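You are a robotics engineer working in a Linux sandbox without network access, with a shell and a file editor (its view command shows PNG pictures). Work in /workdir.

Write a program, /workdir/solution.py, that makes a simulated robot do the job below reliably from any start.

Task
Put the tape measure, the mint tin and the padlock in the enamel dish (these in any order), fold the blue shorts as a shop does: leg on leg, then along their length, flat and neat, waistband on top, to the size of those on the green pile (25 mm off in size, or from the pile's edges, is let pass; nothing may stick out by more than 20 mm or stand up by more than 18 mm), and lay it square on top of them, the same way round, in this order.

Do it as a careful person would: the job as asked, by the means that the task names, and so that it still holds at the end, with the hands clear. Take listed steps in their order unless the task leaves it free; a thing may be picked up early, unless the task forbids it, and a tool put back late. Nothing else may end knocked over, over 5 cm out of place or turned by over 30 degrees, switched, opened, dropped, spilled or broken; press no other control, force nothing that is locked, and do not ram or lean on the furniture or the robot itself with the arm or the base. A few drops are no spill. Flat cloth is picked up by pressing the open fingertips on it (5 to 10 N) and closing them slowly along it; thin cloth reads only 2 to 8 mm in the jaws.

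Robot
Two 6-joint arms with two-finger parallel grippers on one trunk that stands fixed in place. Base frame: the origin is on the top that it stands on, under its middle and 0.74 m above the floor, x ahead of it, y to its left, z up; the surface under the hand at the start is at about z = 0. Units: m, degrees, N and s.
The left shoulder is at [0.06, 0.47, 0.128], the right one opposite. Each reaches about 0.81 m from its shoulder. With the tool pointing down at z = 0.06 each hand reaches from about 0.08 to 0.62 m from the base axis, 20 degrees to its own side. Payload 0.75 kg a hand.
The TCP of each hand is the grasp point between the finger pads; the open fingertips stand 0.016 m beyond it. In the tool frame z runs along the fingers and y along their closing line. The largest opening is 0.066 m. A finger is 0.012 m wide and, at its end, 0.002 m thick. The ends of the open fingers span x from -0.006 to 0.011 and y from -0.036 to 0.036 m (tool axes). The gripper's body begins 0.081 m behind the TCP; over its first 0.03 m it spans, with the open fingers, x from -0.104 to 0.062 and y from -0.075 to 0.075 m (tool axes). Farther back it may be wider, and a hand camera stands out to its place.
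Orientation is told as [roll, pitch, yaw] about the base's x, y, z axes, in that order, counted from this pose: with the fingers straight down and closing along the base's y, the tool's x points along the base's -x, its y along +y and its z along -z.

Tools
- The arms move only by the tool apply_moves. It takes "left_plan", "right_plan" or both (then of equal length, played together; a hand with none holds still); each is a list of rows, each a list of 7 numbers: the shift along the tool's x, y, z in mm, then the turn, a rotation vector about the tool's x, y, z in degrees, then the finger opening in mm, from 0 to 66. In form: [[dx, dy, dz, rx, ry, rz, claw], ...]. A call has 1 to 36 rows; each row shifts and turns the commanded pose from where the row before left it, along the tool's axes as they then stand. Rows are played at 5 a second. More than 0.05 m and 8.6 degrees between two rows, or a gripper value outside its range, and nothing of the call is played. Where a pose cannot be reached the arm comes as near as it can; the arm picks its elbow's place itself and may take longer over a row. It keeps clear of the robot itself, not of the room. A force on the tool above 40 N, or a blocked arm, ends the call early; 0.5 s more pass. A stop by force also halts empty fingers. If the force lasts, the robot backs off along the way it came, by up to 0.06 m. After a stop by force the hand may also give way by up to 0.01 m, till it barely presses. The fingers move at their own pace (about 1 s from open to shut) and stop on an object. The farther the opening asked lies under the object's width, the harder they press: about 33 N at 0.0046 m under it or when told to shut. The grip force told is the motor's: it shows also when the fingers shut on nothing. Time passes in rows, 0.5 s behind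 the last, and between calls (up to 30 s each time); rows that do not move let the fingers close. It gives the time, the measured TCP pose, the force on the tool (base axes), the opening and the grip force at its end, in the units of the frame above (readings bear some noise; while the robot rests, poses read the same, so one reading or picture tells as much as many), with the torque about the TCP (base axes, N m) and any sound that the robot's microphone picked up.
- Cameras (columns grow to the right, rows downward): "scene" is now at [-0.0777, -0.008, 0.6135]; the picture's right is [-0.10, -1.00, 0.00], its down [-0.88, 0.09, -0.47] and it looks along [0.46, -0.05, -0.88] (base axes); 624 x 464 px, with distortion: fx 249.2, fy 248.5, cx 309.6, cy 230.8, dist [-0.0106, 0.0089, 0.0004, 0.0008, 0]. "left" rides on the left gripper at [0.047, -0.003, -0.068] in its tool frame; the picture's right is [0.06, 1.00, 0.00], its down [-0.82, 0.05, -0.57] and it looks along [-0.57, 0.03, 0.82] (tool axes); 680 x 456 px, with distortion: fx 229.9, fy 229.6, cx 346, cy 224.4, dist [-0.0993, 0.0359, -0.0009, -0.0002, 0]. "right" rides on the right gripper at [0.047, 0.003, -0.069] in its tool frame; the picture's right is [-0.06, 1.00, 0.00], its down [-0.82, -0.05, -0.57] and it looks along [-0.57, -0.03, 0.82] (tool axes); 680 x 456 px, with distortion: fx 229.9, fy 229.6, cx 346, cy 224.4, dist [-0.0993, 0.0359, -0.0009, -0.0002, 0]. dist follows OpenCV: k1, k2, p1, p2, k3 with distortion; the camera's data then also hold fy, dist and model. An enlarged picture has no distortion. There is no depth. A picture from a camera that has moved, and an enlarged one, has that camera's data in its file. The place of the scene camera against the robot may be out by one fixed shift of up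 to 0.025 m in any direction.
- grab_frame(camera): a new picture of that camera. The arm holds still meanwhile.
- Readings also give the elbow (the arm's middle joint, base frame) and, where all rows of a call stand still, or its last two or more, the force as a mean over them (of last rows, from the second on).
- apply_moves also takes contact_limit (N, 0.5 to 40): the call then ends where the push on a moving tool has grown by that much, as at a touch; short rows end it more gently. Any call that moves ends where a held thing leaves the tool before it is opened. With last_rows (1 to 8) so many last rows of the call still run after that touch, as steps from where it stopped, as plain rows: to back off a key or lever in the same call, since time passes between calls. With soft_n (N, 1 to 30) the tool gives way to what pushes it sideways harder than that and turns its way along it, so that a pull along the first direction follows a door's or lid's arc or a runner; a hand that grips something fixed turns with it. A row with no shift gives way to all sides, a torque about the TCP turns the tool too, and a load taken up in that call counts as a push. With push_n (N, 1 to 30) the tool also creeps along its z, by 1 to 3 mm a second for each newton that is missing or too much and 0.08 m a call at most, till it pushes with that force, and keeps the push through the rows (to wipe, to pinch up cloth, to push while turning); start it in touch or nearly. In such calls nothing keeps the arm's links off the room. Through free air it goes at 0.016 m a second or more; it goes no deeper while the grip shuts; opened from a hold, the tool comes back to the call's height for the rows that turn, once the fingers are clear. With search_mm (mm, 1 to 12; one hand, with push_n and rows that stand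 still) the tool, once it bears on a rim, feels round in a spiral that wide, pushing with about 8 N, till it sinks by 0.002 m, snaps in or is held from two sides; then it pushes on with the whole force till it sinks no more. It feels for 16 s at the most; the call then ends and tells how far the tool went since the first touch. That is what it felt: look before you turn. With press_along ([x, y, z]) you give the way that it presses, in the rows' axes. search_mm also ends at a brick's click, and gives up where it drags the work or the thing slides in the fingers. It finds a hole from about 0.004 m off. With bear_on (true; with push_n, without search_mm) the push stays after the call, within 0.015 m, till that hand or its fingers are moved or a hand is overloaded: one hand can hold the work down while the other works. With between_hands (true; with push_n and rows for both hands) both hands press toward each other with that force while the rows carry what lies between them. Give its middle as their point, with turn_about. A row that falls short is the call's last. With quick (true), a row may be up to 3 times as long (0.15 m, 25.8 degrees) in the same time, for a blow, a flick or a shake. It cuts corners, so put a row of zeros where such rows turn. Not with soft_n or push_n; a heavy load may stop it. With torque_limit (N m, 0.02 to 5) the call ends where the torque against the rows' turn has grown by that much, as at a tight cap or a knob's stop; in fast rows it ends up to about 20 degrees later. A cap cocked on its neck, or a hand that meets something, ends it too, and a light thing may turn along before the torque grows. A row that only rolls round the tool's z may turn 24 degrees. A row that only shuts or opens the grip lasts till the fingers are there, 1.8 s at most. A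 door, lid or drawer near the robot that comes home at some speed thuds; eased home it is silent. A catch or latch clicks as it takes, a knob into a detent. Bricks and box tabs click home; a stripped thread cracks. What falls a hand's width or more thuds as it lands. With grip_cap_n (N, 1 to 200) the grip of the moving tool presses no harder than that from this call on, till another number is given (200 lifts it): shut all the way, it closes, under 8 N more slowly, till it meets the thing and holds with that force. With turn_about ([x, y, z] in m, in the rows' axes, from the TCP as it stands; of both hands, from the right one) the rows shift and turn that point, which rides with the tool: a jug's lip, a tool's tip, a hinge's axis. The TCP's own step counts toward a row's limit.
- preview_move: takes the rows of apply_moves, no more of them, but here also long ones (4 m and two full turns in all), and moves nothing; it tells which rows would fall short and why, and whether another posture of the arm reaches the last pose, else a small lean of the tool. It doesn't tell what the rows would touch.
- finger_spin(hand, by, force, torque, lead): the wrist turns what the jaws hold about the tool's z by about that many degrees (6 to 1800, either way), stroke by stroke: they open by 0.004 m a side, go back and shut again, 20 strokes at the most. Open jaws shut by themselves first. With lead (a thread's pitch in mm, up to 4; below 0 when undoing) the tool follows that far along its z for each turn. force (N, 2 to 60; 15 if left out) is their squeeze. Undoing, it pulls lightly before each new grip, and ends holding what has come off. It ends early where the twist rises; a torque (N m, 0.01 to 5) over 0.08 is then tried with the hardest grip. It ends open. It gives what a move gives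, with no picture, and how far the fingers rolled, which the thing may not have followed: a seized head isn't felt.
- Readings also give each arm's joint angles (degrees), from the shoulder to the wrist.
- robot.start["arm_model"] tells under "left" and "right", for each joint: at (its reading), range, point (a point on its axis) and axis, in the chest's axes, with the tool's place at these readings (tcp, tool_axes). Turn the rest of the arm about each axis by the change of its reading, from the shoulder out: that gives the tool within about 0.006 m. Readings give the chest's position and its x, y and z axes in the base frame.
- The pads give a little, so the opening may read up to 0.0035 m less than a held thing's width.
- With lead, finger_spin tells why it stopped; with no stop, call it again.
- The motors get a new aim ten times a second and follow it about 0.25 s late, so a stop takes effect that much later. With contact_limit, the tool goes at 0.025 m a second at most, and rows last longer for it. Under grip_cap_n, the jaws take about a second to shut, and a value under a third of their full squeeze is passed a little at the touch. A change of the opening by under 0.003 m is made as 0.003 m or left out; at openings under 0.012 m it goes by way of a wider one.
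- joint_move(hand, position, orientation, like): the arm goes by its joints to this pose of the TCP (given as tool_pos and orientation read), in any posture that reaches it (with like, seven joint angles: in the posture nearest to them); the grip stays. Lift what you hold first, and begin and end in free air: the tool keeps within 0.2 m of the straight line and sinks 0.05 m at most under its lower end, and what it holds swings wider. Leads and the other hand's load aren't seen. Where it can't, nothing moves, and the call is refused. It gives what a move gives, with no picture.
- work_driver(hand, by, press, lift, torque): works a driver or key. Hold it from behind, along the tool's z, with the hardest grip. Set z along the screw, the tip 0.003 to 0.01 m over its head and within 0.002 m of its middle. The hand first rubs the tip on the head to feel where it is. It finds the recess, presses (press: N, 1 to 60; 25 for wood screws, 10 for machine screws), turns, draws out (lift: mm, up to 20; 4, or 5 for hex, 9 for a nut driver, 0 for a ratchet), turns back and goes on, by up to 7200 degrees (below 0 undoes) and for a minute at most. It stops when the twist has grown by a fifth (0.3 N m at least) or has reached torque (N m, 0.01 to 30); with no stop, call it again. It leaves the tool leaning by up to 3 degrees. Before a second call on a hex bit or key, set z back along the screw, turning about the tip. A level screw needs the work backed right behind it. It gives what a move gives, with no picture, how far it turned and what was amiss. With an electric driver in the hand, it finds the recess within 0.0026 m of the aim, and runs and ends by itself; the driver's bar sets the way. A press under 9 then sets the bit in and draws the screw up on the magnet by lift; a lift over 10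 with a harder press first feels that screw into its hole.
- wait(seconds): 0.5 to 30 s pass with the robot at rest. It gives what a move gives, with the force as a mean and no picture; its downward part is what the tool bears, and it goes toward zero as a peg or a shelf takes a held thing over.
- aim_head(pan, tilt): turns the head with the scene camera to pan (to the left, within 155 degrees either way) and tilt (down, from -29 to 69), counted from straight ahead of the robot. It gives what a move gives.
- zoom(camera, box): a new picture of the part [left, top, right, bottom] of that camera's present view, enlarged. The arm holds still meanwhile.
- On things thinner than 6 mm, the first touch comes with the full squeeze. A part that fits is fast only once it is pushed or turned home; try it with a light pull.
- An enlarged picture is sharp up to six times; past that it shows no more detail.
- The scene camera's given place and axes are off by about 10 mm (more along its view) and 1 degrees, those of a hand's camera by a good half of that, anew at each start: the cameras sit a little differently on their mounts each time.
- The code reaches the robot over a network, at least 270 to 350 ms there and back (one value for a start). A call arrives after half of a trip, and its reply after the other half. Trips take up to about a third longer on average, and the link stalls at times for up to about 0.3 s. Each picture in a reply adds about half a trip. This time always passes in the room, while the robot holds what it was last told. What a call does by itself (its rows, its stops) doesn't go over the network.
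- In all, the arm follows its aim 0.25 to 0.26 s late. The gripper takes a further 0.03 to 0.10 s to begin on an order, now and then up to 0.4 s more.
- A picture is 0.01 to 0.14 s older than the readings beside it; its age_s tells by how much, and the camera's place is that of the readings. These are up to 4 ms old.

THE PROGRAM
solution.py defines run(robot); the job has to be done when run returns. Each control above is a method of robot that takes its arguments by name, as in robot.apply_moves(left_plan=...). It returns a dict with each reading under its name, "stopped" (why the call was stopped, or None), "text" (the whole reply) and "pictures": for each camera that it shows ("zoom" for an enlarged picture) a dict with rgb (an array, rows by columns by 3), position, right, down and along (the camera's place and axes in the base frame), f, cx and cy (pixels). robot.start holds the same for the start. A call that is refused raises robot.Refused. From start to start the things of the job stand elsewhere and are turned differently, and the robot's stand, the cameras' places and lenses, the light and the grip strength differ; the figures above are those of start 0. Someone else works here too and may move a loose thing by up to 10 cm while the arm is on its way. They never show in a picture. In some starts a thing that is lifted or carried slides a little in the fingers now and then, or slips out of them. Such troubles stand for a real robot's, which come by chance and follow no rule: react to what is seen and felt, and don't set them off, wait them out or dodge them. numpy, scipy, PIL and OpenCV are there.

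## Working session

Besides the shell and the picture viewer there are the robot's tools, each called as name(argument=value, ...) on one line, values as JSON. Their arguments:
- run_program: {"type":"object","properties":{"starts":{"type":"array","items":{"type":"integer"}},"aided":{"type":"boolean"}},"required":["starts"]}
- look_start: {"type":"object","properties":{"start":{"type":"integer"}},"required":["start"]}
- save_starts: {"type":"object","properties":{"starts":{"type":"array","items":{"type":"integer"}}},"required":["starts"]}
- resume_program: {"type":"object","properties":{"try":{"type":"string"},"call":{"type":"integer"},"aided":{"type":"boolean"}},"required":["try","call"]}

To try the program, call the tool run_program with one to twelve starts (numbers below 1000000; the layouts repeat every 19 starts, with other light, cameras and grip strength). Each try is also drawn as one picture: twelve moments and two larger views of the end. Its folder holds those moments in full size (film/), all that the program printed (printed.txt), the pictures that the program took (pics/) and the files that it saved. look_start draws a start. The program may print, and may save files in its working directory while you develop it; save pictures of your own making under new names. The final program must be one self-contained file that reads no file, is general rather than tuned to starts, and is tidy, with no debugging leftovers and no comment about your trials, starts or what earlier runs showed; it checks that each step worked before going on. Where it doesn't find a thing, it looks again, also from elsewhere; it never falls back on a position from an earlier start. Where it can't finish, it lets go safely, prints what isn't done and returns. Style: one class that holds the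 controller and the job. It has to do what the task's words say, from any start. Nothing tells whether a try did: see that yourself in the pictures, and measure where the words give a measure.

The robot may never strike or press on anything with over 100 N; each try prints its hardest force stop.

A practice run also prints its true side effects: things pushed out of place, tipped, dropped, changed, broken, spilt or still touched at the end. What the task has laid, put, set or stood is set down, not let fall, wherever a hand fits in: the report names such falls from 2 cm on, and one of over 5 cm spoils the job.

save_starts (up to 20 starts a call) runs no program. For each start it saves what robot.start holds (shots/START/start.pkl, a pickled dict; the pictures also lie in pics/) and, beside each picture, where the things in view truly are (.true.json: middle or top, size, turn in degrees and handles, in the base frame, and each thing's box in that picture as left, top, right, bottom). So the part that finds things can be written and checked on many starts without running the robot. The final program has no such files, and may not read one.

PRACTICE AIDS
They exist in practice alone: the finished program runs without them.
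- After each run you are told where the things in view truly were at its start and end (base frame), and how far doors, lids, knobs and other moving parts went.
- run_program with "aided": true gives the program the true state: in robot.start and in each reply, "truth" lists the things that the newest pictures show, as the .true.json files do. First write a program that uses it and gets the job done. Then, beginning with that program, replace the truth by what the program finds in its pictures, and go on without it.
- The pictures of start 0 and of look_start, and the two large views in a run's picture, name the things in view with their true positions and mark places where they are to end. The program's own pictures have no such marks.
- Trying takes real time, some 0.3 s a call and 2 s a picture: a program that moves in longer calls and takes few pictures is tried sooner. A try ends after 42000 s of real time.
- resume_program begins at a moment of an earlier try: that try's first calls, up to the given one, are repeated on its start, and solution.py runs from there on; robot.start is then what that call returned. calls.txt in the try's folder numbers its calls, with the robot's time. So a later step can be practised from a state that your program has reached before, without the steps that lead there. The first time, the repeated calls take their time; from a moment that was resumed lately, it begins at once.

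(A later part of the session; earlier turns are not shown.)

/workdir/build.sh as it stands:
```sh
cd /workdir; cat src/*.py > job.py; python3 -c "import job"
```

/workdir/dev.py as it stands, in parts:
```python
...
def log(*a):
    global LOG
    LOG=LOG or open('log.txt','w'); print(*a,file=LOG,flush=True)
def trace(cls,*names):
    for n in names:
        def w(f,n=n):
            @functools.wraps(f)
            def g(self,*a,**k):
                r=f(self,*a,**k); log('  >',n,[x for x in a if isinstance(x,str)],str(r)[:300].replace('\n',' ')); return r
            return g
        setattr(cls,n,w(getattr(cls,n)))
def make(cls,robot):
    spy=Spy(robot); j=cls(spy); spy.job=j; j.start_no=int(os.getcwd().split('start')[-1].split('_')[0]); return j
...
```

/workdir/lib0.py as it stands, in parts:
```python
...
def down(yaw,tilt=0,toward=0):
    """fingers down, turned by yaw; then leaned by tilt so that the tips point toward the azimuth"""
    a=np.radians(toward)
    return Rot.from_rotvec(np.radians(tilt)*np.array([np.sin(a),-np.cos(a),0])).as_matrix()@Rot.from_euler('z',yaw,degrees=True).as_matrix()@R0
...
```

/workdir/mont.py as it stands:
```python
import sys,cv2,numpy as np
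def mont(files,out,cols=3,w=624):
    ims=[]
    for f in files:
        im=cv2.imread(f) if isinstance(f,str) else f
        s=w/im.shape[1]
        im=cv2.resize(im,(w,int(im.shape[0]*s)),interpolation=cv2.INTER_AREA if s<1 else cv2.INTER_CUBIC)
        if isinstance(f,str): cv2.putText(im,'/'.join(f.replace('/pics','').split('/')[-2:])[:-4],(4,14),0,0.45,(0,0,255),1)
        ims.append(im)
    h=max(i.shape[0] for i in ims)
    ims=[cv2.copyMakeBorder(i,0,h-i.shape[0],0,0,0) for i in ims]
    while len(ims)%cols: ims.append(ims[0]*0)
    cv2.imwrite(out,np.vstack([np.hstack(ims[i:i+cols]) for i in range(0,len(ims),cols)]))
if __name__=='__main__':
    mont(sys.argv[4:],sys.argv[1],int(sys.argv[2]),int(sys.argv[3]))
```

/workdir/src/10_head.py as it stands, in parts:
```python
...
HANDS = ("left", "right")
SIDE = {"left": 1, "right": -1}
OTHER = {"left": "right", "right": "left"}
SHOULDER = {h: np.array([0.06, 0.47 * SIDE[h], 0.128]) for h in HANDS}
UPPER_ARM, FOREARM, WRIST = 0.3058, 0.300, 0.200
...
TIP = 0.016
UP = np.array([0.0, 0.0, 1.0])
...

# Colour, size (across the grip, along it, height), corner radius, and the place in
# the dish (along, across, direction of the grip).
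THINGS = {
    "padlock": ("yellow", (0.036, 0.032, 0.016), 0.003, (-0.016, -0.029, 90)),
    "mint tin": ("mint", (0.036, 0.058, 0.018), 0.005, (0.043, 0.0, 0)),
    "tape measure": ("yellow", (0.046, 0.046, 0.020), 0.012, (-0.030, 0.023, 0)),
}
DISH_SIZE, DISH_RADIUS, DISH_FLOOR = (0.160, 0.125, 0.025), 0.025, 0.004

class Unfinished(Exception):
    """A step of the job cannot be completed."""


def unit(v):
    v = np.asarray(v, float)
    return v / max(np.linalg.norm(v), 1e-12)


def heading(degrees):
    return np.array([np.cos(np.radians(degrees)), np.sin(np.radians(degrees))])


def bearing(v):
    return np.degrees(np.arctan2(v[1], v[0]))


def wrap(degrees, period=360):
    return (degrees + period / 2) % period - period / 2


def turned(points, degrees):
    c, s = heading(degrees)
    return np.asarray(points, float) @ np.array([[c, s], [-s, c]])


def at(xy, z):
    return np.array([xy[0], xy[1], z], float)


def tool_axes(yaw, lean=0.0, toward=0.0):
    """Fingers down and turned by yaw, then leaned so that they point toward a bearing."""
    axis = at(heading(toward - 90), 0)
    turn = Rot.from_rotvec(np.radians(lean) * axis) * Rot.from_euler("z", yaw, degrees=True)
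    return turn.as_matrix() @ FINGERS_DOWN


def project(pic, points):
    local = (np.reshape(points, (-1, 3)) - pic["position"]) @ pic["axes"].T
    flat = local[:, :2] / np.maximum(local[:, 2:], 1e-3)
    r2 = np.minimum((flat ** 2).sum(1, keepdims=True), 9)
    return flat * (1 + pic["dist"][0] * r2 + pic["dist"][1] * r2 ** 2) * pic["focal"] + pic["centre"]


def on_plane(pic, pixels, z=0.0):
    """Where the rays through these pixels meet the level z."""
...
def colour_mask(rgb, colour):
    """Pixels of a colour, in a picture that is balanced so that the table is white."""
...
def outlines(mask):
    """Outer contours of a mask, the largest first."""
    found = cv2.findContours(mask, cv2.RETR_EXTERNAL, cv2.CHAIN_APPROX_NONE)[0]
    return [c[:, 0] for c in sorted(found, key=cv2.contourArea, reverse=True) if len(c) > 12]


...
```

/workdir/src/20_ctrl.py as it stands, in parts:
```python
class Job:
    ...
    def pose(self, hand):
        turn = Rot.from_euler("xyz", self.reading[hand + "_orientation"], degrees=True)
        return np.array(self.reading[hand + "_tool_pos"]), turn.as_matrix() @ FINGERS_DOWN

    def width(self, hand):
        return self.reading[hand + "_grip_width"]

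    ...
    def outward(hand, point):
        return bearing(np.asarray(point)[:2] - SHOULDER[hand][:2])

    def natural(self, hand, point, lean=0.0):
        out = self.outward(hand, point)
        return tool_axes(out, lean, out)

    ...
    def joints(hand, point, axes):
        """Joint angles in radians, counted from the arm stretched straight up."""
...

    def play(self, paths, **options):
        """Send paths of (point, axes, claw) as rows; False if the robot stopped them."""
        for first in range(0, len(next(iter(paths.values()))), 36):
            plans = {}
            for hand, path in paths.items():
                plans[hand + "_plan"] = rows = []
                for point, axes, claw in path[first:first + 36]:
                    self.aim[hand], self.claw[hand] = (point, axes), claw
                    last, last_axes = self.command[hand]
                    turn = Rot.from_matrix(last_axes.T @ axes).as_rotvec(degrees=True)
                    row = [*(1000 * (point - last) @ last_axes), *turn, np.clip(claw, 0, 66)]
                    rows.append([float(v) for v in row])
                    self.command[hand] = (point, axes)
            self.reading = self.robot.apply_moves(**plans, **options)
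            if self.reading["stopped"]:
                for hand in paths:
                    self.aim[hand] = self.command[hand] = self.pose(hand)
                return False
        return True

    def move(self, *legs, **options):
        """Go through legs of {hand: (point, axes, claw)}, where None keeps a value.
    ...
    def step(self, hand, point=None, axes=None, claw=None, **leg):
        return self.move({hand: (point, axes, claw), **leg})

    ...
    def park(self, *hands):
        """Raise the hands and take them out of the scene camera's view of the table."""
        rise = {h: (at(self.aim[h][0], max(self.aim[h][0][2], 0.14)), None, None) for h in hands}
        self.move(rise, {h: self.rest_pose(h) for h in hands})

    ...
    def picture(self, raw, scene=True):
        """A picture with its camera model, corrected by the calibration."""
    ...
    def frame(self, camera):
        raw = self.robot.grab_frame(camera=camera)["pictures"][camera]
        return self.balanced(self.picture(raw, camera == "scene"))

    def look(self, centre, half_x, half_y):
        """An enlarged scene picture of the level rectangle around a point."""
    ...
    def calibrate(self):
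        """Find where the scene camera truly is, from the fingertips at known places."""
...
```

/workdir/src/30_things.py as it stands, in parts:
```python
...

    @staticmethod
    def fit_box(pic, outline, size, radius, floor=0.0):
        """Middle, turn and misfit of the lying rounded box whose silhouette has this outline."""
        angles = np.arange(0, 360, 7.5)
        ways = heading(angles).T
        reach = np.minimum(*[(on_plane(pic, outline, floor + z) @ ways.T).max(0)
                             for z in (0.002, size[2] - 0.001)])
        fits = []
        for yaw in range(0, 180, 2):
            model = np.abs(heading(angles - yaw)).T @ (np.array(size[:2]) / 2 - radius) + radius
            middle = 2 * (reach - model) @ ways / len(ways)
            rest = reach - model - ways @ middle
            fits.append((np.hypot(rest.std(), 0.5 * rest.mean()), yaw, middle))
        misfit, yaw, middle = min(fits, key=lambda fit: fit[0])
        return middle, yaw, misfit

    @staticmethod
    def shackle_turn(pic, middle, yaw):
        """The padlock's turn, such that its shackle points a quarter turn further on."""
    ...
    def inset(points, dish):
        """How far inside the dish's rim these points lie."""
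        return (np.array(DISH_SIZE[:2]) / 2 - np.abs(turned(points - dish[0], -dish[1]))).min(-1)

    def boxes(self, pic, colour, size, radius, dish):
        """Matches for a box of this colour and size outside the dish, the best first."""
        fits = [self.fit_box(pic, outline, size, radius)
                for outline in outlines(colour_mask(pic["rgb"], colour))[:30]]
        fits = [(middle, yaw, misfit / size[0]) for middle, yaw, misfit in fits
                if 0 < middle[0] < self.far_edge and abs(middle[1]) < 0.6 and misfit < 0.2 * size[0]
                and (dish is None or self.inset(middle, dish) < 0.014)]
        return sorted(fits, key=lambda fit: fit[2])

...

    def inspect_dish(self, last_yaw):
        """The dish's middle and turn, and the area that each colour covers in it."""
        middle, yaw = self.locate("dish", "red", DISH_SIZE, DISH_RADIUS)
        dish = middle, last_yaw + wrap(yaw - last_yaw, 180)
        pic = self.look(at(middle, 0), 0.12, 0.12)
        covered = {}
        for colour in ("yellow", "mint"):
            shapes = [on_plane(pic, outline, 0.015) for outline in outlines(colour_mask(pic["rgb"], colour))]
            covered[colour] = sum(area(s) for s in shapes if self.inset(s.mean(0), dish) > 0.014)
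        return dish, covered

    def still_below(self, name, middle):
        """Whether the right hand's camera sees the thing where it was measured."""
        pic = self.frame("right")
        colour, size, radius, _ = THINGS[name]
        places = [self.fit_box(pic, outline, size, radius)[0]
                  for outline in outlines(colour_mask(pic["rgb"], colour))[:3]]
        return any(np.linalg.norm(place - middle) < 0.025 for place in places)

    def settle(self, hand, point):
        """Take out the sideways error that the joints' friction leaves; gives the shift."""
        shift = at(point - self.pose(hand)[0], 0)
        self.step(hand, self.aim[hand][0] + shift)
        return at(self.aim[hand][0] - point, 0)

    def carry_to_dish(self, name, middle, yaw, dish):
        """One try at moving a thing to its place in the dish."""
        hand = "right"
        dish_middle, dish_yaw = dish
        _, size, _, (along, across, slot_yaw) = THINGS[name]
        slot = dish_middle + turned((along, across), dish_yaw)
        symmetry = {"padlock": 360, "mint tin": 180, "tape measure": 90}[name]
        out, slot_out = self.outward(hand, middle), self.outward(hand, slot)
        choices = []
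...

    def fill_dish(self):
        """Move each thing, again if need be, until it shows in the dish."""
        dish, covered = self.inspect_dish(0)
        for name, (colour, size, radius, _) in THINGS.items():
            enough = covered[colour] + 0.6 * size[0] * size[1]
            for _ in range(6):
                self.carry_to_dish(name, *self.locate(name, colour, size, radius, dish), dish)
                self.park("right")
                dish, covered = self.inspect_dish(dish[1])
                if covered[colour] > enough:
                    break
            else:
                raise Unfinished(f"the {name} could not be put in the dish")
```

```bash
cd /workdir; cat > ed.py <<'EOF'
def sub(f,*pairs):
    s=open(f).read()
    for a,b in zip(pairs[::2],pairs[1::2]):
        assert s.count(a)==1,(s.count(a),a)
        s=s.replace(a,b)
    open(f,'w').write(s)
def between(f,a,b,new):
    s=open(f).read(); i=s.index(a); k=s.index(b,i+1) if b else len(s)
    open(f,'w').write(s[:i]+new+s[k:])
EOF
python3 - <<'EOF'
from ed import *
sub('src/20_ctrl.py','''            if self.reading["stopped"]:
''','''            if self.reading["stopped"] or "out of reach" in self.reading["text"]:
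''','''    def play(self''','''    @staticmethod
    def slack(hand, point, axes):
        """How much farther the arm could stretch in this pose."""
        return UPPER_ARM + FOREARM - 0.010 - np.linalg.norm(point - WRIST * axes[:, 2] - SHOULDER[hand])

    @staticmethod
    def pitched(yaw, pitch, roll=0.0):
        return tool_axes(yaw, pitch, yaw) @ Rot.from_euler("x", roll, degrees=True).as_matrix()

    def lean_to_reach(self, hand, point, yaw, most_pitch):
        """The least pitch about the closing line, and roll across it, that reach a point."""
        leans = sorted(((pitch, roll) for pitch in range(-most_pitch, most_pitch + 1, 4) for roll in range(-20, 21, 2)),
                       key=lambda lean: abs(lean[0]) + 6 * abs(lean[1]))
        return next((lean for lean in leans if self.slack(hand, point, self.pitched(yaw, *lean)) > 0), None)

    def play(self''')
f='src/30_things.py'
between(f,'    def boxes(','    def inspect_dish(','''    def boxes(self, pic, name, dish):
        """Matches for a thing outside the dish, the best first."""
        colour, size, radius = LOOKS[name]
        mask = colour_mask(pic["rgb"], colour)
        fits = []
        for outline in outlines(mask)[:30]:
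            middle, yaw, misfit = self.fit_box(pic, outline, size, radius)
            inside = cv2.fillPoly(np.zeros_like(mask), [cv2.convexHull(outline)], 1) > 0
            labelled = mask[inside].mean() < 0.84
            if (0 < middle[0] < self.far_edge and abs(middle[1]) < 0.6 and misfit < 0.2 * size[0]
                    and (colour != "yellow" or labelled == (name == "tape measure"))
                    and (dish is None or self.inset(middle, dish) < 0.014)):
                fits.append((middle, yaw, misfit / size[0]))
        return sorted(fits, key=lambda fit: fit[2])

    def locate(self, name, dish=None):
        """Search the table for a thing and measure its middle and turn in a close picture."""
        for attempt, (side, tolerance) in enumerate([(-0.28, 0.06), (-0.28, 0.2), (0.2, 0.2)]):
            if attempt == 1:
                self.step("right", (0.20, -0.58, 0.36))
            for rough, _, _ in self.boxes(self.look((0.38, side, 0), 0.30, 0.32), name, dish)[:2]:
                pic = self.look(at(rough, 0), 0.12, 0.12)
                for middle, yaw, misfit in self.boxes(pic, name, dish)[:1]:
                    if misfit < tolerance:
                        return middle, self.shackle_turn(pic, middle, yaw) if name == "padlock" else yaw
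        for point in [(0.50, -0.35, 0.18), (0.50, -0.15, 0.18), (0.32, -0.18, 0.18), (0.34, -0.47, 0.18)]:
            self.step("right", point, self.natural("right", point, 5))
            pic = self.frame("right")
            for middle, yaw, _ in self.boxes(pic, name, dish)[:1]:
                return middle, self.shackle_turn(pic, middle, yaw) if name == "padlock" else yaw
        raise Unfinished(f"the {name} was not found")

''')
sub(f,'self.locate("dish", "red", DISH_SIZE, DISH_RADIUS)','self.locate("dish")',
'colour, size, radius, _ = THINGS[name]','colour, size, radius = LOOKS[name]',
'''        for name, (colour, size, radius, _) in THINGS.items():
''','''        for name in SLOTS:
            colour, size, _ = LOOKS[name]
''','self.locate(name, colour, size, radius, dish)','self.locate(name, dish)')
between(f,'    def carry_to_dish(','    def fill_dish(','''    def plan_grip(self, name, middle, yaw, dish, slot, slot_yaw):
        """The tool's axes for taking a thing and for setting it down."""
        out, slot_out = self.outward("right", middle), self.outward("right", slot)
        choices = []
        for extra in range(0, 360, 90 if name == "tape measure" else 180):
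            take = out + wrap(yaw + 90 + extra - out)
            lean = self.lean_to_reach("right", at(middle, 0.055), take, 20)
            if lean is None:
                continue
            fingers = middle + np.outer([-0.036, 0.036], heading(take + 90))
            cost = 1e4 * max(0, 0.012 + self.inset(fingers, dish).max()) + 10 * abs(lean[1])
            for flip in [extra] if name == "padlock" else [0, 180]:
                put = slot_out + wrap(slot_yaw + 90 + flip - slot_out)
                choices.append((cost + max(abs(take - out), abs(put - slot_out)), take, put, *lean))
        if not choices:
            raise Unfinished(f"the {name} is out of reach")
        return min(choices)[1:]

    def carry_to_dish(self, name, middle, yaw, dish):
        """One try at moving a thing to its place in the dish."""
        hand = "right"
        along, across, slot_yaw = SLOTS[name]
        slot = dish[0] + turned((along, across), dish[1])
        take, put, pitch, roll = self.plan_grip(name, middle, yaw, dish, slot, dish[1] + slot_yaw)
        opening = min(66, 1000 * LOOKS[name][1][0] + 22)
        grip = TIP + 0.003 + opening / 2000 * abs(np.sin(np.radians(roll)))
        high = grip + 0.040
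        out = self.outward(hand, middle)
        nearer = -heading(out) * np.clip(0.05 - self.slack(hand, at(middle, 0.055), self.pitched(take, pitch, roll)), 0, 1)
        self.move({hand: (at(middle + 1.5 * nearer, 0.14), self.pitched((out + take) / 2, 0), opening)},
                  {hand: (at(middle + 0.5 * nearer, 0.10), self.pitched(take, pitch, roll), None)},
                  {hand: (at(middle, 0.055), None, None)})
        shift = self.settle(hand, at(middle, 0))
        if not self.still_below(name, middle):
            return
        if not self.step(hand, at(middle, grip) + shift, speed=0.06) or self.pose(hand)[0][2] > grip + 0.011:
            return
        self.step(hand, claw=0, rows=4)
        if self.width(hand) < 0.012:
            self.step(hand, claw=opening)
            return
        carried = self.move({hand: (at(middle + 0.1 * nearer, high + 0.012), None, None), "speed": 0.1},
                            {hand: (at((middle + slot) / 2, high + 0.004), self.pitched((take + put) / 2, pitch), None)},
                            {hand: (at(slot, high), self.pitched(put, pitch), None), "speed": 0.12})
        if carried:
            shift = self.settle(hand, at(slot, 0))
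            if self.width(hand) > 0.012:
                self.step(hand, at(slot, grip + DISH_FLOOR - 0.001) + shift, speed=0.06)
        self.step(hand, claw=1000 * self.width(hand) + 8, rows=2)

''')
between('src/10_head.py','# Colour, size','class Unf','''# Colour, size (across the grip, along it, height) and corner radius.
DISH_SIZE, DISH_FLOOR = (0.160, 0.125, 0.025), 0.004
LOOKS = {
    "padlock": ("yellow", (0.036, 0.032, 0.016), 0.003),
    "mint tin": ("mint", (0.036, 0.058, 0.018), 0.005),
    "tape measure": ("yellow", (0.046, 0.046, 0.020), 0.012),
    "dish": ("red", DISH_SIZE, 0.025),
}
# Places in the dish: along it, across it, and the direction of the grip.
SLOTS = {"padlock": (-0.016, -0.027, 90), "mint tin": (0.041, 0.0, 0), "tape measure": (-0.030, 0.024, 0)}


''')
sub('src/20_ctrl.py','''        rise = {h: (at(self.aim[h][0], max(self.aim[h][0][2], 0.14)), None, None) for h in hands}
''','''        rise = {}
        for hand in hands:
            point, axes = self.aim[hand]
            point = at(point, max(point[2], 0.14))
            short = max(0, 0.01 - self.slack(hand, point, axes))
            rise[hand] = (point - at(1.2 * short * heading(self.outward(hand, point)), 0), None, None)
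''')
EOF
cat > src/40_cloth.py <<'EOF'
    # ---- Handling cloth ----

    def holds(self, hand):
        return self.claw[hand] == 0 and self.width(hand) > 0.0006

    def reaching(self, hand, point, least=0):
        """The tool's axes, leaning outward no more than it takes to reach a point."""
        point = np.asarray(point, float)
        options = [self.natural(hand, point, lean) for lean in range(least, 126, 3)]
        for axes in options:
            if self.slack(hand, point, axes) > 0.005 and self.joints(hand, point, axes)[4] < np.radians(118):
                return axes
        return max(options, key=lambda axes: self.slack(hand, point, axes))

    def sweep(self, routes, speed=0.22, claw=None):
        """Carry the hands along routes of points, leaning as far as the reach asks for."""
        legs = []
        for stops in zip(*routes.values()):
            legs.append({h: (p, self.reaching(h, p, 20), claw) for h, p in zip(routes, stops)} | {"speed": speed})
        return self.move(*legs)

    def pinch_axes(self, hand, point, closing):
        """Tool axes with both fingertips level that close along a bearing, or as near to it as reaches."""
        out = self.outward(hand, point)
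        yaw = out + wrap(closing + 90 - out, 180)
        for share in np.linspace(1, 0, 11):
            for pitch in range(0, 49, 3):
                axes = self.pitched(out + share * (yaw - out), pitch)
                if self.slack(hand, point + 0.06 * UP, axes) > 0:
                    return axes
        return None

    def pinch(self, grips, opening=40, rows=3, force=6):
        """Press the open fingertips on the cloth at {hand: (point, closing bearing)} and shut them."""
        axes = {h: self.pinch_axes(h, *grip) for h, grip in grips.items()}
        spot = {h: grips[h][0] - TIP * axes[h][:, 2] for h in grips}
        self.move({h: (spot[h] + 0.06 * UP - 0.03 * axes[h][:, 2], axes[h], opening) for h in grips} | {"speed": 0.24},
                  {h: (spot[h] + 0.004 * UP, None, None) for h in grips} | {"speed": 0.15})
        self.move({h: (None, None, None) for h in grips} | {"rows": 3},
                  {h: (None, None, 0) for h in grips} | {"rows": rows}, push_n=force)
        for hand in grips:
            point, way = self.aim[hand][0], axes[hand][:, 2]
            self.aim[hand] = self.command[hand] = (point + way * ((self.pose(hand)[0] - point) @ way + 0.005), axes[hand])
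        return all(self.holds(h) for h in grips)

    def cloth_view(self):
        pic = self.look((0.37, 0.0, 0), 0.33, 0.36)
        shapes = outlines(colour_mask(pic["rgb"], "blue"))
        if not shapes:
            raise Unfinished("the blue shorts were not found")
        return pic, shapes[0]

EOF
sh build.sh
cat > solution.py <<'EOF'
import sys; sys.path.insert(0,'/workdir')
from dev import *
trace(Job,'locate','still_below','pinch')
def run(robot):
    j=make(Job,robot); k=[1,2,4,7,9,10,11,13,14,15,16,18].index(j.start_no)
    opening=(30,50)[k%2]; rows=(1,3)[k//2%2]; along=(90,0,90)[k//4]
    log('variant',opening,rows,along)
    j.calibrate(); j.fill_dish()
    pic,o=j.cloth_view(); c=on_plane(pic,o,.03).mean(0)
    g=c+[(-.05,0),(0,.05),(.03,0)][k%3]
    h='left'
    j.pinch({h:(at(g,.02),j.outward(h,g)+90)},50,1,4)
    for n in range(2):
        s=SIDE[h]; o2=OTHER[h]
        top=np.array([.2,.11*s,.73])
        wait=np.array([.2,-.3*s,.16])
        j.sweep({h:[(*j.aim[h][0][:2],.2),(.25,.11*s,.5),top],o2:[j.aim[o2][0]+(0,-.08*s,0),(j.aim[o2][0]+wait)/2,wait]})
        pic=j.frame('scene'); o=outlines(colour_mask(pic['rgb'],'blue'))[0]; j.frame(o2)
        low=on_plane(pic,o[np.argmax(o[:,1])],0)[0]; C=pic['position']
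        zt=max(0,C[2]*(1-(top[0]-C[0])/(low[0]-C[0]))); L=top[2]-zt; log('hang',L)
        j.sweep({h:[(.2,.02*s,min(L+.04,.62)) if L<.6 else (.26,.12*s,.66),(.45,.12*s,max(L-.22,.1))]})
        for t in range(2):
            pic,o=j.cloth_view(); X=on_plane(pic,o,0.003); d=unit(np.array([.2,0])-j.aim[h][0][:2])
            tip=X[np.argmax(X@d)]; r=np.linalg.norm(X-tip,axis=1); inward=unit(X[(r>.03)&(r<.06)].mean(0)-tip); log('tip',tip,bearing(inward))
            j.look(at(tip+.08*inward,0),.14,.14)
            if j.pinch({o2:(at(tip+.022*inward,.002),bearing(inward)+along)},opening,rows): break
            j.step(o2,wait,j.reaching(o2,wait)); opening,rows=50,4
        else: return
        j.frame(o2)
        if n==0:
            j.step(h,claw=50); h=o2
    j.sweep({h:[(*j.aim[h][0][:2],max(j.aim[h][0][2],.25)),(.3,.2*SIDE[h],.55),(.38,.29*SIDE[h],.58)] for h in HANDS})
    j.frame('scene')
    j.sweep({h:[(.58,.29*SIDE[h],.52),(.5,.29*SIDE[h],.35),(.3,.28*SIDE[h],.13),(.23,.27*SIDE[h],.06)] for h in HANDS})
    j.move({h:(None,None,40) for h in HANDS}); j.park(*HANDS); j.cloth_view()
EOF
```

```text
(no output)
```

run_program(starts=[1,2,4,7,9,10,11,13,14,15,16,18], aided=true)

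```text
start 1: the program ran to its end; ended at 163 s after 92 calls; force stops 0; side effects: none; picture: runs/007_start1/film.png
truly, at the start (base frame, m): tape measure middle [0.492, -0.327, 0.01], turned -167.0 degrees; pocket dish top [0.327, -0.295, 0.004], turned -171.0 degrees; mint tin middle [0.533, -0.205, 0.009], turned 61.0 degrees; padlock middle [0.35, -0.138, 0.008], turned -84.0 degrees; blue shorts middle [0.358, 0.049, 0.029], its own corners (two of the hem, then the upper outer ends) [[0.432, -0.01, 0.008], [0.439, 0.107, 0.001], [0.283, 0.068, 0.002], [0.389, -0.045, 0.005]], the middle of its top edge [0.283, -0.038, 0.002], 20% lying open; enamel dish middle [0.327, -0.295, 0.013], turned -171.0 degrees; folded green shorts middle [0.35, 0.453, 0.024], turned 108.0 degrees
truly, at the end (base frame, m): tape measure middle [0.347, -0.262, 0.014], turned -172.0 degrees; pocket dish top [0.327, -0.295, 0.004], turned -171.0 degrees; mint tin middle [0.335, -0.335, 0.013], turned 7.0 degrees; padlock middle [0.3, -0.267, 0.012], turned 4.0 degrees; blue shorts middle [0.349, 0.056, 0.017], its own corners (two of the hem, then the upper outer ends) [[0.205, -0.274, 0.013], [0.501, 0.044, 0.001], [0.331, 0.285, 0.033], [0.266, 0.124, 0.001]], the middle of its top edge [0.264, 0.238, 0.002], 51% lying open; folded green shorts middle [0.35, 0.453, 0.024], turned 108.0 degrees; folded green shorts middle [0.357, 0.455, 0.008], turned 105.0 degrees; enamel dish middle [0.327, -0.295, 0.013], turned -171.0 degrees

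start 2: the program ran to its end; ended at 184 s after 101 calls; force stops 0; side effects: none; picture: runs/007_start2/film.png
truly, at the start (base frame, m): tape measure middle [0.42, -0.392, 0.01], turned 71.0 degrees; pocket dish top [0.26, -0.31, 0.004], turned 90.0 degrees; mint tin middle [0.351, -0.167, 0.009], turned -123.0 degrees; padlock middle [0.514, -0.423, 0.008], turned -154.0 degrees; blue shorts middle [0.354, 0.136, 0.029], its own corners (two of the hem, then the upper outer ends) [[0.384, 0.046, 0.008], [0.453, 0.141, 0.001], [0.301, 0.192, 0.002], [0.329, 0.041, 0.005]], the middle of its top edge [0.243, 0.104, 0.002], 20% lying open; folded green shorts middle [0.366, 0.449, 0.024], turned 101.0 degrees; folded green shorts middle [0.369, 0.456, 0.008], turned 99.0 degrees; enamel dish middle [0.26, -0.31, 0.013], turned 90.0 degrees
truly, at the end (base frame, m): tape measure middle [0.24, -0.287, 0.014], turned -176.0 degrees; pocket dish top [0.262, -0.311, 0.004], turned 90.0 degrees; mint tin middle [0.307, -0.313, 0.013], turned -83.0 degrees; padlock middle [0.236, -0.343, 0.012], turned 99.0 degrees; blue shorts middle [0.361, -0.031, 0.011], its own corners (two of the hem, then the upper outer ends) [[0.568, -0.105, 0.003], [0.249, 0.295, 0.039], [0.483, -0.085, 0.01], [0.219, -0.279, 0.036]], the middle of its top edge [0.36, -0.221, 0.002], 52% lying open; folded green shorts middle [0.366, 0.449, 0.024], turned 101.0 degrees; folded green shorts middle [0.369, 0.456, 0.008], turned 99.0 degrees; enamel dish middle [0.262, -0.311, 0.013], turned 90.0 degrees

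start 4: the program ran to its end; ended at 179 s after 100 calls; force stops 0; side effects: none; picture: runs/007_start4/film.png
truly, at the start (base frame, m): tape measure middle [0.58, -0.204, 0.01], turned -61.0 degrees; pocket dish top [0.31, -0.31, 0.004], turned 90.0 degrees; mint tin middle [0.331, -0.151, 0.009], turned -139.0 degrees; padlock middle [0.42, -0.421, 0.008], turned 83.0 degrees; blue shorts middle [0.412, 0.06, 0.029], its own corners (two of the hem, then the upper outer ends) [[0.494, 0.012, 0.008], [0.483, 0.129, 0.001], [0.335, 0.066, 0.002], [0.457, -0.028, 0.005]], the middle of its top edge [0.351, -0.038, 0.002], 20% lying open; folded green shorts middle [0.396, 0.553, 0.024], turned 77.0 degrees; folded green shorts middle [0.399, 0.554, 0.008], turned 75.0 degrees; enamel dish middle [0.31, -0.31, 0.013], turned 90.0 degrees
truly, at the end (base frame, m): tape measure middle [0.282, -0.289, 0.014], turned -3.0 degrees; pocket dish top [0.31, -0.31, 0.004], turned 90.0 degrees; mint tin middle [0.352, -0.312, 0.013], turned -92.0 degrees; padlock middle [0.28, -0.335, 0.012], turned 88.0 degrees; blue shorts middle [0.311, -0.004, 0.012], its own corners (two of the hem, then the upper outer ends) [[0.214, 0.27, 0.001], [0.477, -0.006, 0.001], [0.241, -0.289, 0.034], [0.418, -0.047, 0.05]], the middle of its top edge [0.396, -0.167, 0.015], 49% lying open; folded green shorts middle [0.396, 0.553, 0.024], turned 77.0 degrees; folded green shorts middle [0.399, 0.554, 0.008], turned 75.0 degrees; enamel dish middle [0.31, -0.31, 0.013], turned 90.0 degrees

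start 7: the program ran to its end; ended at 165 s after 92 calls; force stops 0; side effects: none; picture: runs/007_start7/film.png
truly, at the start (base frame, m): tape measure middle [0.567, -0.36, 0.01], turned -29.0 degrees; pocket dish top [0.38, -0.334, 0.004], turned -29.0 degrees; mint tin middle [0.529, -0.228, 0.009], turned 160.0 degrees; padlock middle [0.607, -0.278, 0.008], turned -13.0 degrees; blue shorts middle [0.337, 0.067, 0.029], its own corners (two of the hem, then the upper outer ends) [[0.395, -0.009, 0.008], [0.429, 0.102, 0.001], [0.269, 0.102, 0.002], [0.344, -0.032, 0.005]], the middle of its top edge [0.243, 0.0, 0.002], 20% lying open; folded green shorts middle [0.347, 0.385, 0.024], turned 97.0 degrees; folded green shorts middle [0.352, 0.394, 0.008], turned 94.0 degrees; enamel dish middle [0.38, -0.334, 0.013], turned -29.0 degrees
truly, at the end (base frame, m): tape measure middle [0.351, -0.353, 0.014], turned -27.0 degrees; pocket dish top [0.382, -0.335, 0.004], turned -29.0 degrees; mint tin middle [0.405, -0.299, 0.013], turned 154.0 degrees; padlock middle [0.393, -0.373, 0.012], turned 152.0 degrees; blue shorts middle [0.304, 0.052, 0.017], its own corners (two of the hem, then the upper outer ends) [[0.23, -0.244, 0.021], [0.549, 0.134, 0.002], [0.223, 0.289, 0.034], [0.37, 0.065, 0.001]], the middle of its top edge [0.32, 0.189, 0.002], 49% lying open; enamel dish middle [0.382, -0.335, 0.013], turned -29.0 degrees; folded green shorts middle [0.347, 0.385, 0.024], turned 97.0 degrees; folded green shorts middle [0.352, 0.394, 0.008], turned 94.0 degrees

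start 9: the program ran to its end; ended at 164 s after 92 calls; force stops 0; side effects: none; picture: runs/007_start9/film.png
truly, at the start (base frame, m): tape measure middle [0.457, -0.23, 0.01], turned -102.0 degrees; pocket dish top [0.361, -0.381, 0.004], turned 11.0 degrees; mint tin middle [0.54, -0.255, 0.009], turned 156.0 degrees; padlock middle [0.446, -0.079, 0.008], turned 19.0 degrees; blue shorts middle [0.312, 0.116, 0.029], its own corners (two of the hem, then the upper outer ends) [[0.37, 0.04, 0.008], [0.404, 0.152, 0.001], [0.244, 0.151, 0.002], [0.32, 0.017, 0.005]], the middle of its top edge [0.219, 0.048, 0.002], 20% lying open; enamel dish middle [0.361, -0.381, 0.013], turned 11.0 degrees
truly, at the end (base frame, m): tape measure middle [0.383, -0.348, 0.014], turned -79.0 degrees; pocket dish top [0.361, -0.381, 0.004], turned 11.0 degrees; mint tin middle [0.373, -0.421, 0.013], turned -170.0 degrees; padlock middle [0.333, -0.355, 0.012], turned 12.0 degrees; blue shorts middle [0.32, 0.014, 0.01], its own corners (two of the hem, then the upper outer ends) [[0.242, -0.303, 0.002], [0.354, 0.288, 0.001], [0.442, 0.168, 0.002], [0.505, -0.15, 0.01]], the middle of its top edge [0.499, 0.04, 0.002], 58% lying open; folded green shorts middle [0.361, 0.594, 0.024], turned 88.0 degrees; folded green shorts middle [0.37, 0.604, 0.008], turned 85.0 degrees; enamel dish middle [0.361, -0.381, 0.013], turned 11.0 degrees

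start 10: the program ran to its end; ended at 168 s after 92 calls; force stops 0; side effects: none; picture: runs/007_start10/film.png
truly, at the start (base frame, m): tape measure middle [0.528, -0.382, 0.01], turned 67.0 degrees; pocket dish top [0.392, -0.389, 0.004], turned 81.0 degrees; mint tin middle [0.421, -0.15, 0.009], turned -42.0 degrees; padlock middle [0.548, -0.252, 0.008], turned 18.0 degrees; blue shorts middle [0.404, 0.053, 0.029], its own corners (two of the hem, then the upper outer ends) [[0.456, -0.026, 0.008], [0.499, 0.083, 0.001], [0.339, 0.094, 0.002], [0.405, -0.046, 0.005]], the middle of its top edge [0.306, -0.007, 0.002], 20% lying open; enamel dish middle [0.392, -0.389, 0.013], turned 81.0 degrees
truly, at the end (base frame, m): tape measure middle [0.367, -0.358, 0.014], turned 172.0 degrees; pocket dish top [0.392, -0.389, 0.004], turned 81.0 degrees; mint tin middle [0.436, -0.394, 0.013], turned 83.0 degrees; padlock middle [0.363, -0.413, 0.012], turned 84.0 degrees; blue shorts middle [0.464, -0.285, 0.024], its own corners (two of the hem, then the upper outer ends) [[0.288, -0.243, 0.001], [0.317, -0.249, 0.001], [0.518, -0.261, 0.002], [0.509, -0.339, 0.014]], the middle of its top edge [0.64, -0.345, 0.008], 29% lying open; enamel dish middle [0.392, -0.389, 0.013], turned 81.0 degrees; folded green shorts middle [0.362, 0.445, 0.024], turned 70.0 degrees; folded green shorts middle [0.361, 0.442, 0.008], turned 68.0 degrees

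start 11: the program ran to its end; ended at 167 s after 95 calls; force stops 0; side effects: none; picture: runs/007_start11/film.png
truly, at the start (base frame, m): tape measure middle [0.53, -0.176, 0.01], turned -29.0 degrees; pocket dish top [0.31, -0.36, 0.004], turned 90.0 degrees; mint tin middle [0.398, -0.163, 0.009], turned 122.0 degrees; padlock middle [0.507, -0.384, 0.008], turned 34.0 degrees; blue shorts middle [0.385, 0.028, 0.029], its own corners (two of the hem, then the upper outer ends) [[0.414, -0.062, 0.008], [0.484, 0.031, 0.001], [0.333, 0.085, 0.002], [0.359, -0.067, 0.005]], the middle of its top edge [0.274, -0.003, 0.002], 20% lying open; folded green shorts middle [0.355, 0.506, 0.024], turned 93.0 degrees; folded green shorts middle [0.362, 0.518, 0.008], turned 90.0 degrees; enamel dish middle [0.31, -0.36, 0.013], turned 90.0 degrees
truly, at the end (base frame, m): tape measure middle [0.282, -0.34, 0.014], turned 3.0 degrees; pocket dish top [0.31, -0.36, 0.004], turned 90.0 degrees; mint tin middle [0.35, -0.355, 0.013], turned 92.0 degrees; padlock middle [0.283, -0.385, 0.012], turned 94.0 degrees; blue shorts middle [0.33, 0.049, 0.011], its own corners (two of the hem, then the upper outer ends) [[0.22, -0.239, 0.008], [0.237, 0.301, 0.002], [0.416, 0.203, 0.002], [0.567, -0.062, 0.009]], the middle of its top edge [0.513, 0.111, 0.003], 62% lying open; folded green shorts middle [0.355, 0.506, 0.024], turned 93.0 degrees; folded green shorts middle [0.362, 0.518, 0.008], turned 90.0 degrees; enamel dish middle [0.31, -0.36, 0.013], turned 90.0 degrees; clay flower pot middle [-0.11, 0.62, 0.05], turned 90.0 degrees

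start 13: the program ran to its end; ended at 155 s after 92 calls; force stops 0; side effects: none; picture: runs/007_start13/film.png
truly, at the start (base frame, m): tape measure middle [0.498, -0.328, 0.01], turned -109.0 degrees; pocket dish top [0.26, -0.36, 0.004], turned 90.0 degrees; mint tin middle [0.267, -0.472, 0.009], turned 22.0 degrees; padlock middle [0.417, -0.266, 0.008], turned 136.0 degrees; blue shorts middle [0.337, 0.065, 0.029], its own corners (two of the hem, then the upper outer ends) [[0.393, -0.012, 0.008], [0.43, 0.1, 0.001], [0.27, 0.103, 0.002], [0.343, -0.033, 0.005]], the middle of its top edge [0.242, 0.001, 0.002], 20% lying open; folded green shorts middle [0.335, 0.487, 0.024], turned 108.0 degrees; folded green shorts middle [0.342, 0.489, 0.008], turned 105.0 degrees; enamel dish middle [0.26, -0.36, 0.013], turned 90.0 degrees
truly, at the end (base frame, m): tape measure middle [0.241, -0.333, 0.014], turned -1.0 degrees; pocket dish top [0.264, -0.361, 0.004], turned 90.0 degrees; mint tin middle [0.308, -0.36, 0.013], turned 92.0 degrees; padlock middle [0.236, -0.39, 0.012], turned 93.0 degrees; blue shorts middle [0.296, -0.004, 0.013], its own corners (two of the hem, then the upper outer ends) [[0.201, -0.279, 0.001], [0.506, 0.071, 0.001], [0.186, 0.246, 0.026], [0.372, 0.034, 0.019]], the middle of its top edge [0.224, 0.148, 0.015], 52% lying open; folded green shorts middle [0.335, 0.487, 0.024], turned 108.0 degrees; folded green shorts middle [0.342, 0.489, 0.008], turned 105.0 degrees; enamel dish middle [0.264, -0.361, 0.013], turned 90.0 degrees

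start 14: the program ran to its end; ended at 179 s after 97 calls; force stops 0; side effects: none; picture: runs/007_start14/film.png
truly, at the start (base frame, m): tape measure middle [0.496, -0.394, 0.01], turned 89.0 degrees; pocket dish top [0.26, -0.31, 0.004], turned 90.0 degrees; mint tin middle [0.413, -0.193, 0.009], turned 94.0 degrees; padlock middle [0.419, -0.362, 0.008], turned 104.0 degrees; blue shorts middle [0.225, 0.079, 0.029], its own corners (two of the hem, then the upper outer ends) [[0.305, 0.028, 0.008], [0.298, 0.145, 0.001], [0.148, 0.088, 0.002], [0.267, -0.011, 0.005]], the middle of its top edge [0.16, -0.017, 0.002], 20% lying open; folded green shorts middle [0.36, 0.544, 0.024], turned 92.0 degrees; folded green shorts middle [0.366, 0.557, 0.008], turned 90.0 degrees; enamel dish middle [0.26, -0.31, 0.013], turned 90.0 degrees
truly, at the end (base frame, m): tape measure middle [0.235, -0.29, 0.014], turned -179.0 degrees; pocket dish top [0.26, -0.31, 0.004], turned 90.0 degrees; mint tin middle [0.304, -0.306, 0.013], turned 90.0 degrees; padlock middle [0.232, -0.338, 0.012], turned 91.0 degrees; blue shorts middle [0.309, 0.002, 0.015], its own corners (two of the hem, then the upper outer ends) [[0.296, 0.287, 0.001], [0.457, 0.034, 0.001], [0.238, -0.267, 0.029], [0.429, -0.063, 0.042]], the middle of its top edge [0.358, -0.139, 0.013], 45% lying open; folded green shorts middle [0.36, 0.544, 0.024], turned 92.0 degrees; folded green shorts middle [0.366, 0.557, 0.008], turned 90.0 degrees; enamel dish middle [0.26, -0.31, 0.013], turned 90.0 degrees

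start 15: the program ran to its end; ended at 172 s after 92 calls; force stops 0; side effects: none; picture: runs/007_start15/film.png
truly, at the start (base frame, m): tape measure middle [0.463, -0.444, 0.01], turned -65.0 degrees; pocket dish top [0.31, -0.31, 0.004], turned 90.0 degrees; mint tin middle [0.593, -0.2, 0.009], turned 30.0 degrees; padlock middle [0.44, -0.085, 0.008], turned -83.0 degrees; blue shorts middle [0.324, 0.136, 0.029], its own corners (two of the hem, then the upper outer ends) [[0.406, 0.088, 0.008], [0.395, 0.205, 0.001], [0.247, 0.143, 0.002], [0.369, 0.048, 0.005]], the middle of its top edge [0.263, 0.038, 0.002], 20% lying open; enamel dish middle [0.31, -0.31, 0.013], turned 90.0 degrees
truly, at the end (base frame, m): tape measure middle [0.285, -0.288, 0.014], turned 0.0 degrees; pocket dish top [0.31, -0.31, 0.004], turned 90.0 degrees; mint tin middle [0.353, -0.313, 0.013], turned 91.0 degrees; padlock middle [0.289, -0.338, 0.012], turned 92.0 degrees; blue shorts middle [0.367, -0.056, 0.013], its own corners (two of the hem, then the upper outer ends) [[0.234, -0.218, 0.002], [0.241, 0.282, 0.035], [0.53, 0.035, 0.002], [0.509, -0.278, 0.01]], the middle of its top edge [0.559, -0.096, 0.002], 57% lying open; folded green shorts middle [0.334, 0.439, 0.024], turned 102.0 degrees; folded green shorts middle [0.336, 0.445, 0.008], turned 99.0 degrees; enamel dish middle [0.31, -0.31, 0.013], turned 90.0 degrees

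start 16: the program ran to its end; ended at 189 s after 110 calls; force stops 0; side effects: none; picture: runs/007_start16/film.png
truly, at the start (base frame, m): tape measure middle [0.518, -0.327, 0.01], turned 97.0 degrees; pocket dish top [0.26, -0.31, 0.004], turned 90.0 degrees; mint tin middle [0.334, -0.116, 0.009], turned 34.0 degrees; padlock middle [0.406, -0.401, 0.008], turned 139.0 degrees; blue shorts middle [0.282, 0.111, 0.029], its own corners (two of the hem, then the upper outer ends) [[0.35, 0.045, 0.008], [0.368, 0.161, 0.001], [0.209, 0.136, 0.002], [0.304, 0.015, 0.005]], the middle of its top edge [0.199, 0.031, 0.002], 20% lying open; enamel dish middle [0.26, -0.31, 0.013], turned 90.0 degrees
truly, at the end (base frame, m): tape measure middle [0.228, -0.283, 0.014], turned 178.0 degrees; pocket dish top [0.26, -0.31, 0.004], turned 90.0 degrees; mint tin middle [0.302, -0.308, 0.013], turned 84.0 degrees; padlock middle [0.229, -0.331, 0.012], turned 86.0 degrees; blue shorts middle [0.458, 0.281, 0.011], its own corners (two of the hem, then the upper outer ends) [[0.658, 0.235, -0.135], [0.595, 0.32, 0.007], [0.278, 0.278, 0.002], [0.321, 0.219, 0.001]], the middle of its top edge [0.297, 0.254, 0.005], 32% lying open; folded green shorts middle [0.344, 0.532, 0.024], turned 87.0 degrees; folded green shorts middle [0.353, 0.54, 0.008], turned 84.0 degrees; enamel dish middle [0.26, -0.31, 0.013], turned 90.0 degrees

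start 18: the program ran to its end; ended at 172 s after 97 calls; force stops 0; side effects: none; picture: runs/007_start18/film.png
truly, at the start (base frame, m): tape measure middle [0.589, -0.346, 0.01], turned 68.0 degrees; pocket dish top [0.31, -0.36, 0.004], turned 90.0 degrees; mint tin middle [0.475, -0.236, 0.009], turned 104.0 degrees; padlock middle [0.589, -0.203, 0.008], turned 75.0 degrees; blue shorts middle [0.289, 0.009, 0.029], its own corners (two of the hem, then the upper outer ends) [[0.356, -0.059, 0.008], [0.376, 0.057, 0.001], [0.217, 0.036, 0.002], [0.309, -0.088, 0.005]], the middle of its top edge [0.204, -0.07, 0.002], 20% lying open; folded green shorts middle [0.328, 0.453, 0.024], turned 103.0 degrees; enamel dish middle [0.31, -0.36, 0.013], turned 90.0 degrees; folded green shorts middle [0.33, 0.459, 0.008], turned 100.0 degrees
truly, at the end (base frame, m): tape measure middle [0.279, -0.331, 0.014], turned 178.0 degrees; pocket dish top [0.31, -0.36, 0.004], turned 90.0 degrees; mint tin middle [0.351, -0.357, 0.013], turned 89.0 degrees; padlock middle [0.274, -0.387, 0.012], turned 87.0 degrees; blue shorts middle [0.308, -0.014, 0.015], its own corners (two of the hem, then the upper outer ends) [[0.291, 0.292, 0.036], [0.458, -0.024, 0.002], [0.213, -0.27, 0.002], [0.407, -0.075, 0.038]], the middle of its top edge [0.37, -0.153, 0.008], 44% lying open; folded green shorts middle [0.328, 0.453, 0.024], turned 103.0 degrees; folded green shorts middle [0.33, 0.459, 0.008], turned 100.0 degrees; enamel dish middle [0.31, -0.36, 0.013], turned 90.0 degrees
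```

```bash
cd /workdir
for s in 1 2 4 7 9 10 11 13 14 15 16 18; do echo $s $(grep 'variant\|hang\|> pinch' runs/007_start$s/log.txt | cut -c1-20 | sed 's/> pinch \[\]//') $(grep -B1 '> pinch' runs/007_start$s/log.txt | grep -o 'w=.*') $(grep -o '^#[0-9]* [0-9.|]* [a-z_]*.*stopped.*' runs/007_start$s/log.txt | sed 's/p=.*stopped//' | cut -c1-80 | head -3) $(grep ' park ' runs/007_start$s/log.txt | tail -1 | cut -d' ' -f2); done; python3 mont.py v/a.png 4 480 $(for s in 1 2 4 7 9 10 11 13 14 15 16 18; do ls runs/007_start$s/pics/*.png | tail -1; done)
```

```text
1 variant 30 1 90 True hang 0.4096987388268 True hang 0.7297275220539 True w=4.6 w=4.2 w=3.8 162.1|1695
2 variant 50 1 90 True hang 0.3520004249509 True hang 0.73 True w=7.6 w=2.9 w=2.3 183.1|1884
4 variant 30 3 90 True hang 0.2971152520640 True hang 0.7060674158169 False True w=9.6 w=3.5 w=0.0 w=4.5 178.7|2190
7 variant 50 3 90 True hang 0.3357777477352 True hang 0.73 True w=4.4 w=6.1 w=6.5 164.7|1872
9 variant 30 1 0 True hang 0.4932641067174 True hang 0.73 True w=6.3 w=2.6 w=2.6 163.3|1760
10 variant 50 1 0 True hang 0.5045328661528 True hang 0.6052149133313 True w=4.5 w=2.7 w=2.4 #87 155.6|1678 sweep l in row 24 (left hand): the held thing left the tool; the #87 155.6|1678 sweep r in row 24 (left hand): the held thing left the tool; the 167.7|1870
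11 variant 30 3 0 True hang 0.3465450638133 True hang 0.73 True w=3.9 w=1.5 w=3.6 166.8|1749
13 variant 50 3 0 True hang 0.5794025059479 True hang 0.6715159437651 True w=7.8 w=6.2 w=7.4 154.6|1654
14 variant 30 1 90 True hang 0.3247978298708 False True hang 0.73 True w=11.1 w=0.0 w=3.4 w=6.1 178.4|2046
15 variant 50 1 90 True hang 0.3225383021677 True hang 0.5880131081177 True w=4.0 w=5.0 w=3.6 170.9|1947
16 variant 30 3 90 True hang 0.5100694545609 False True hang 0.73 True w=2.4 w=0.0 w=4.4 w=4.4 #27 33.3|93 carry_to_dish r in row 5 (right hand): the held thing left the tool #89 137.1|971 run r in row 5 (right hand): the held thing left the tool; the co #96 155.9|1405 sweep l in row 22 (right hand): the held thing left the tool; th 188.8|1958
18 variant 50 3 90 True hang 0.3017486728934 False True hang 0.5658266035642 True w=11.8 w=0.0 w=2.9 w=3.5 171.6|2020
```

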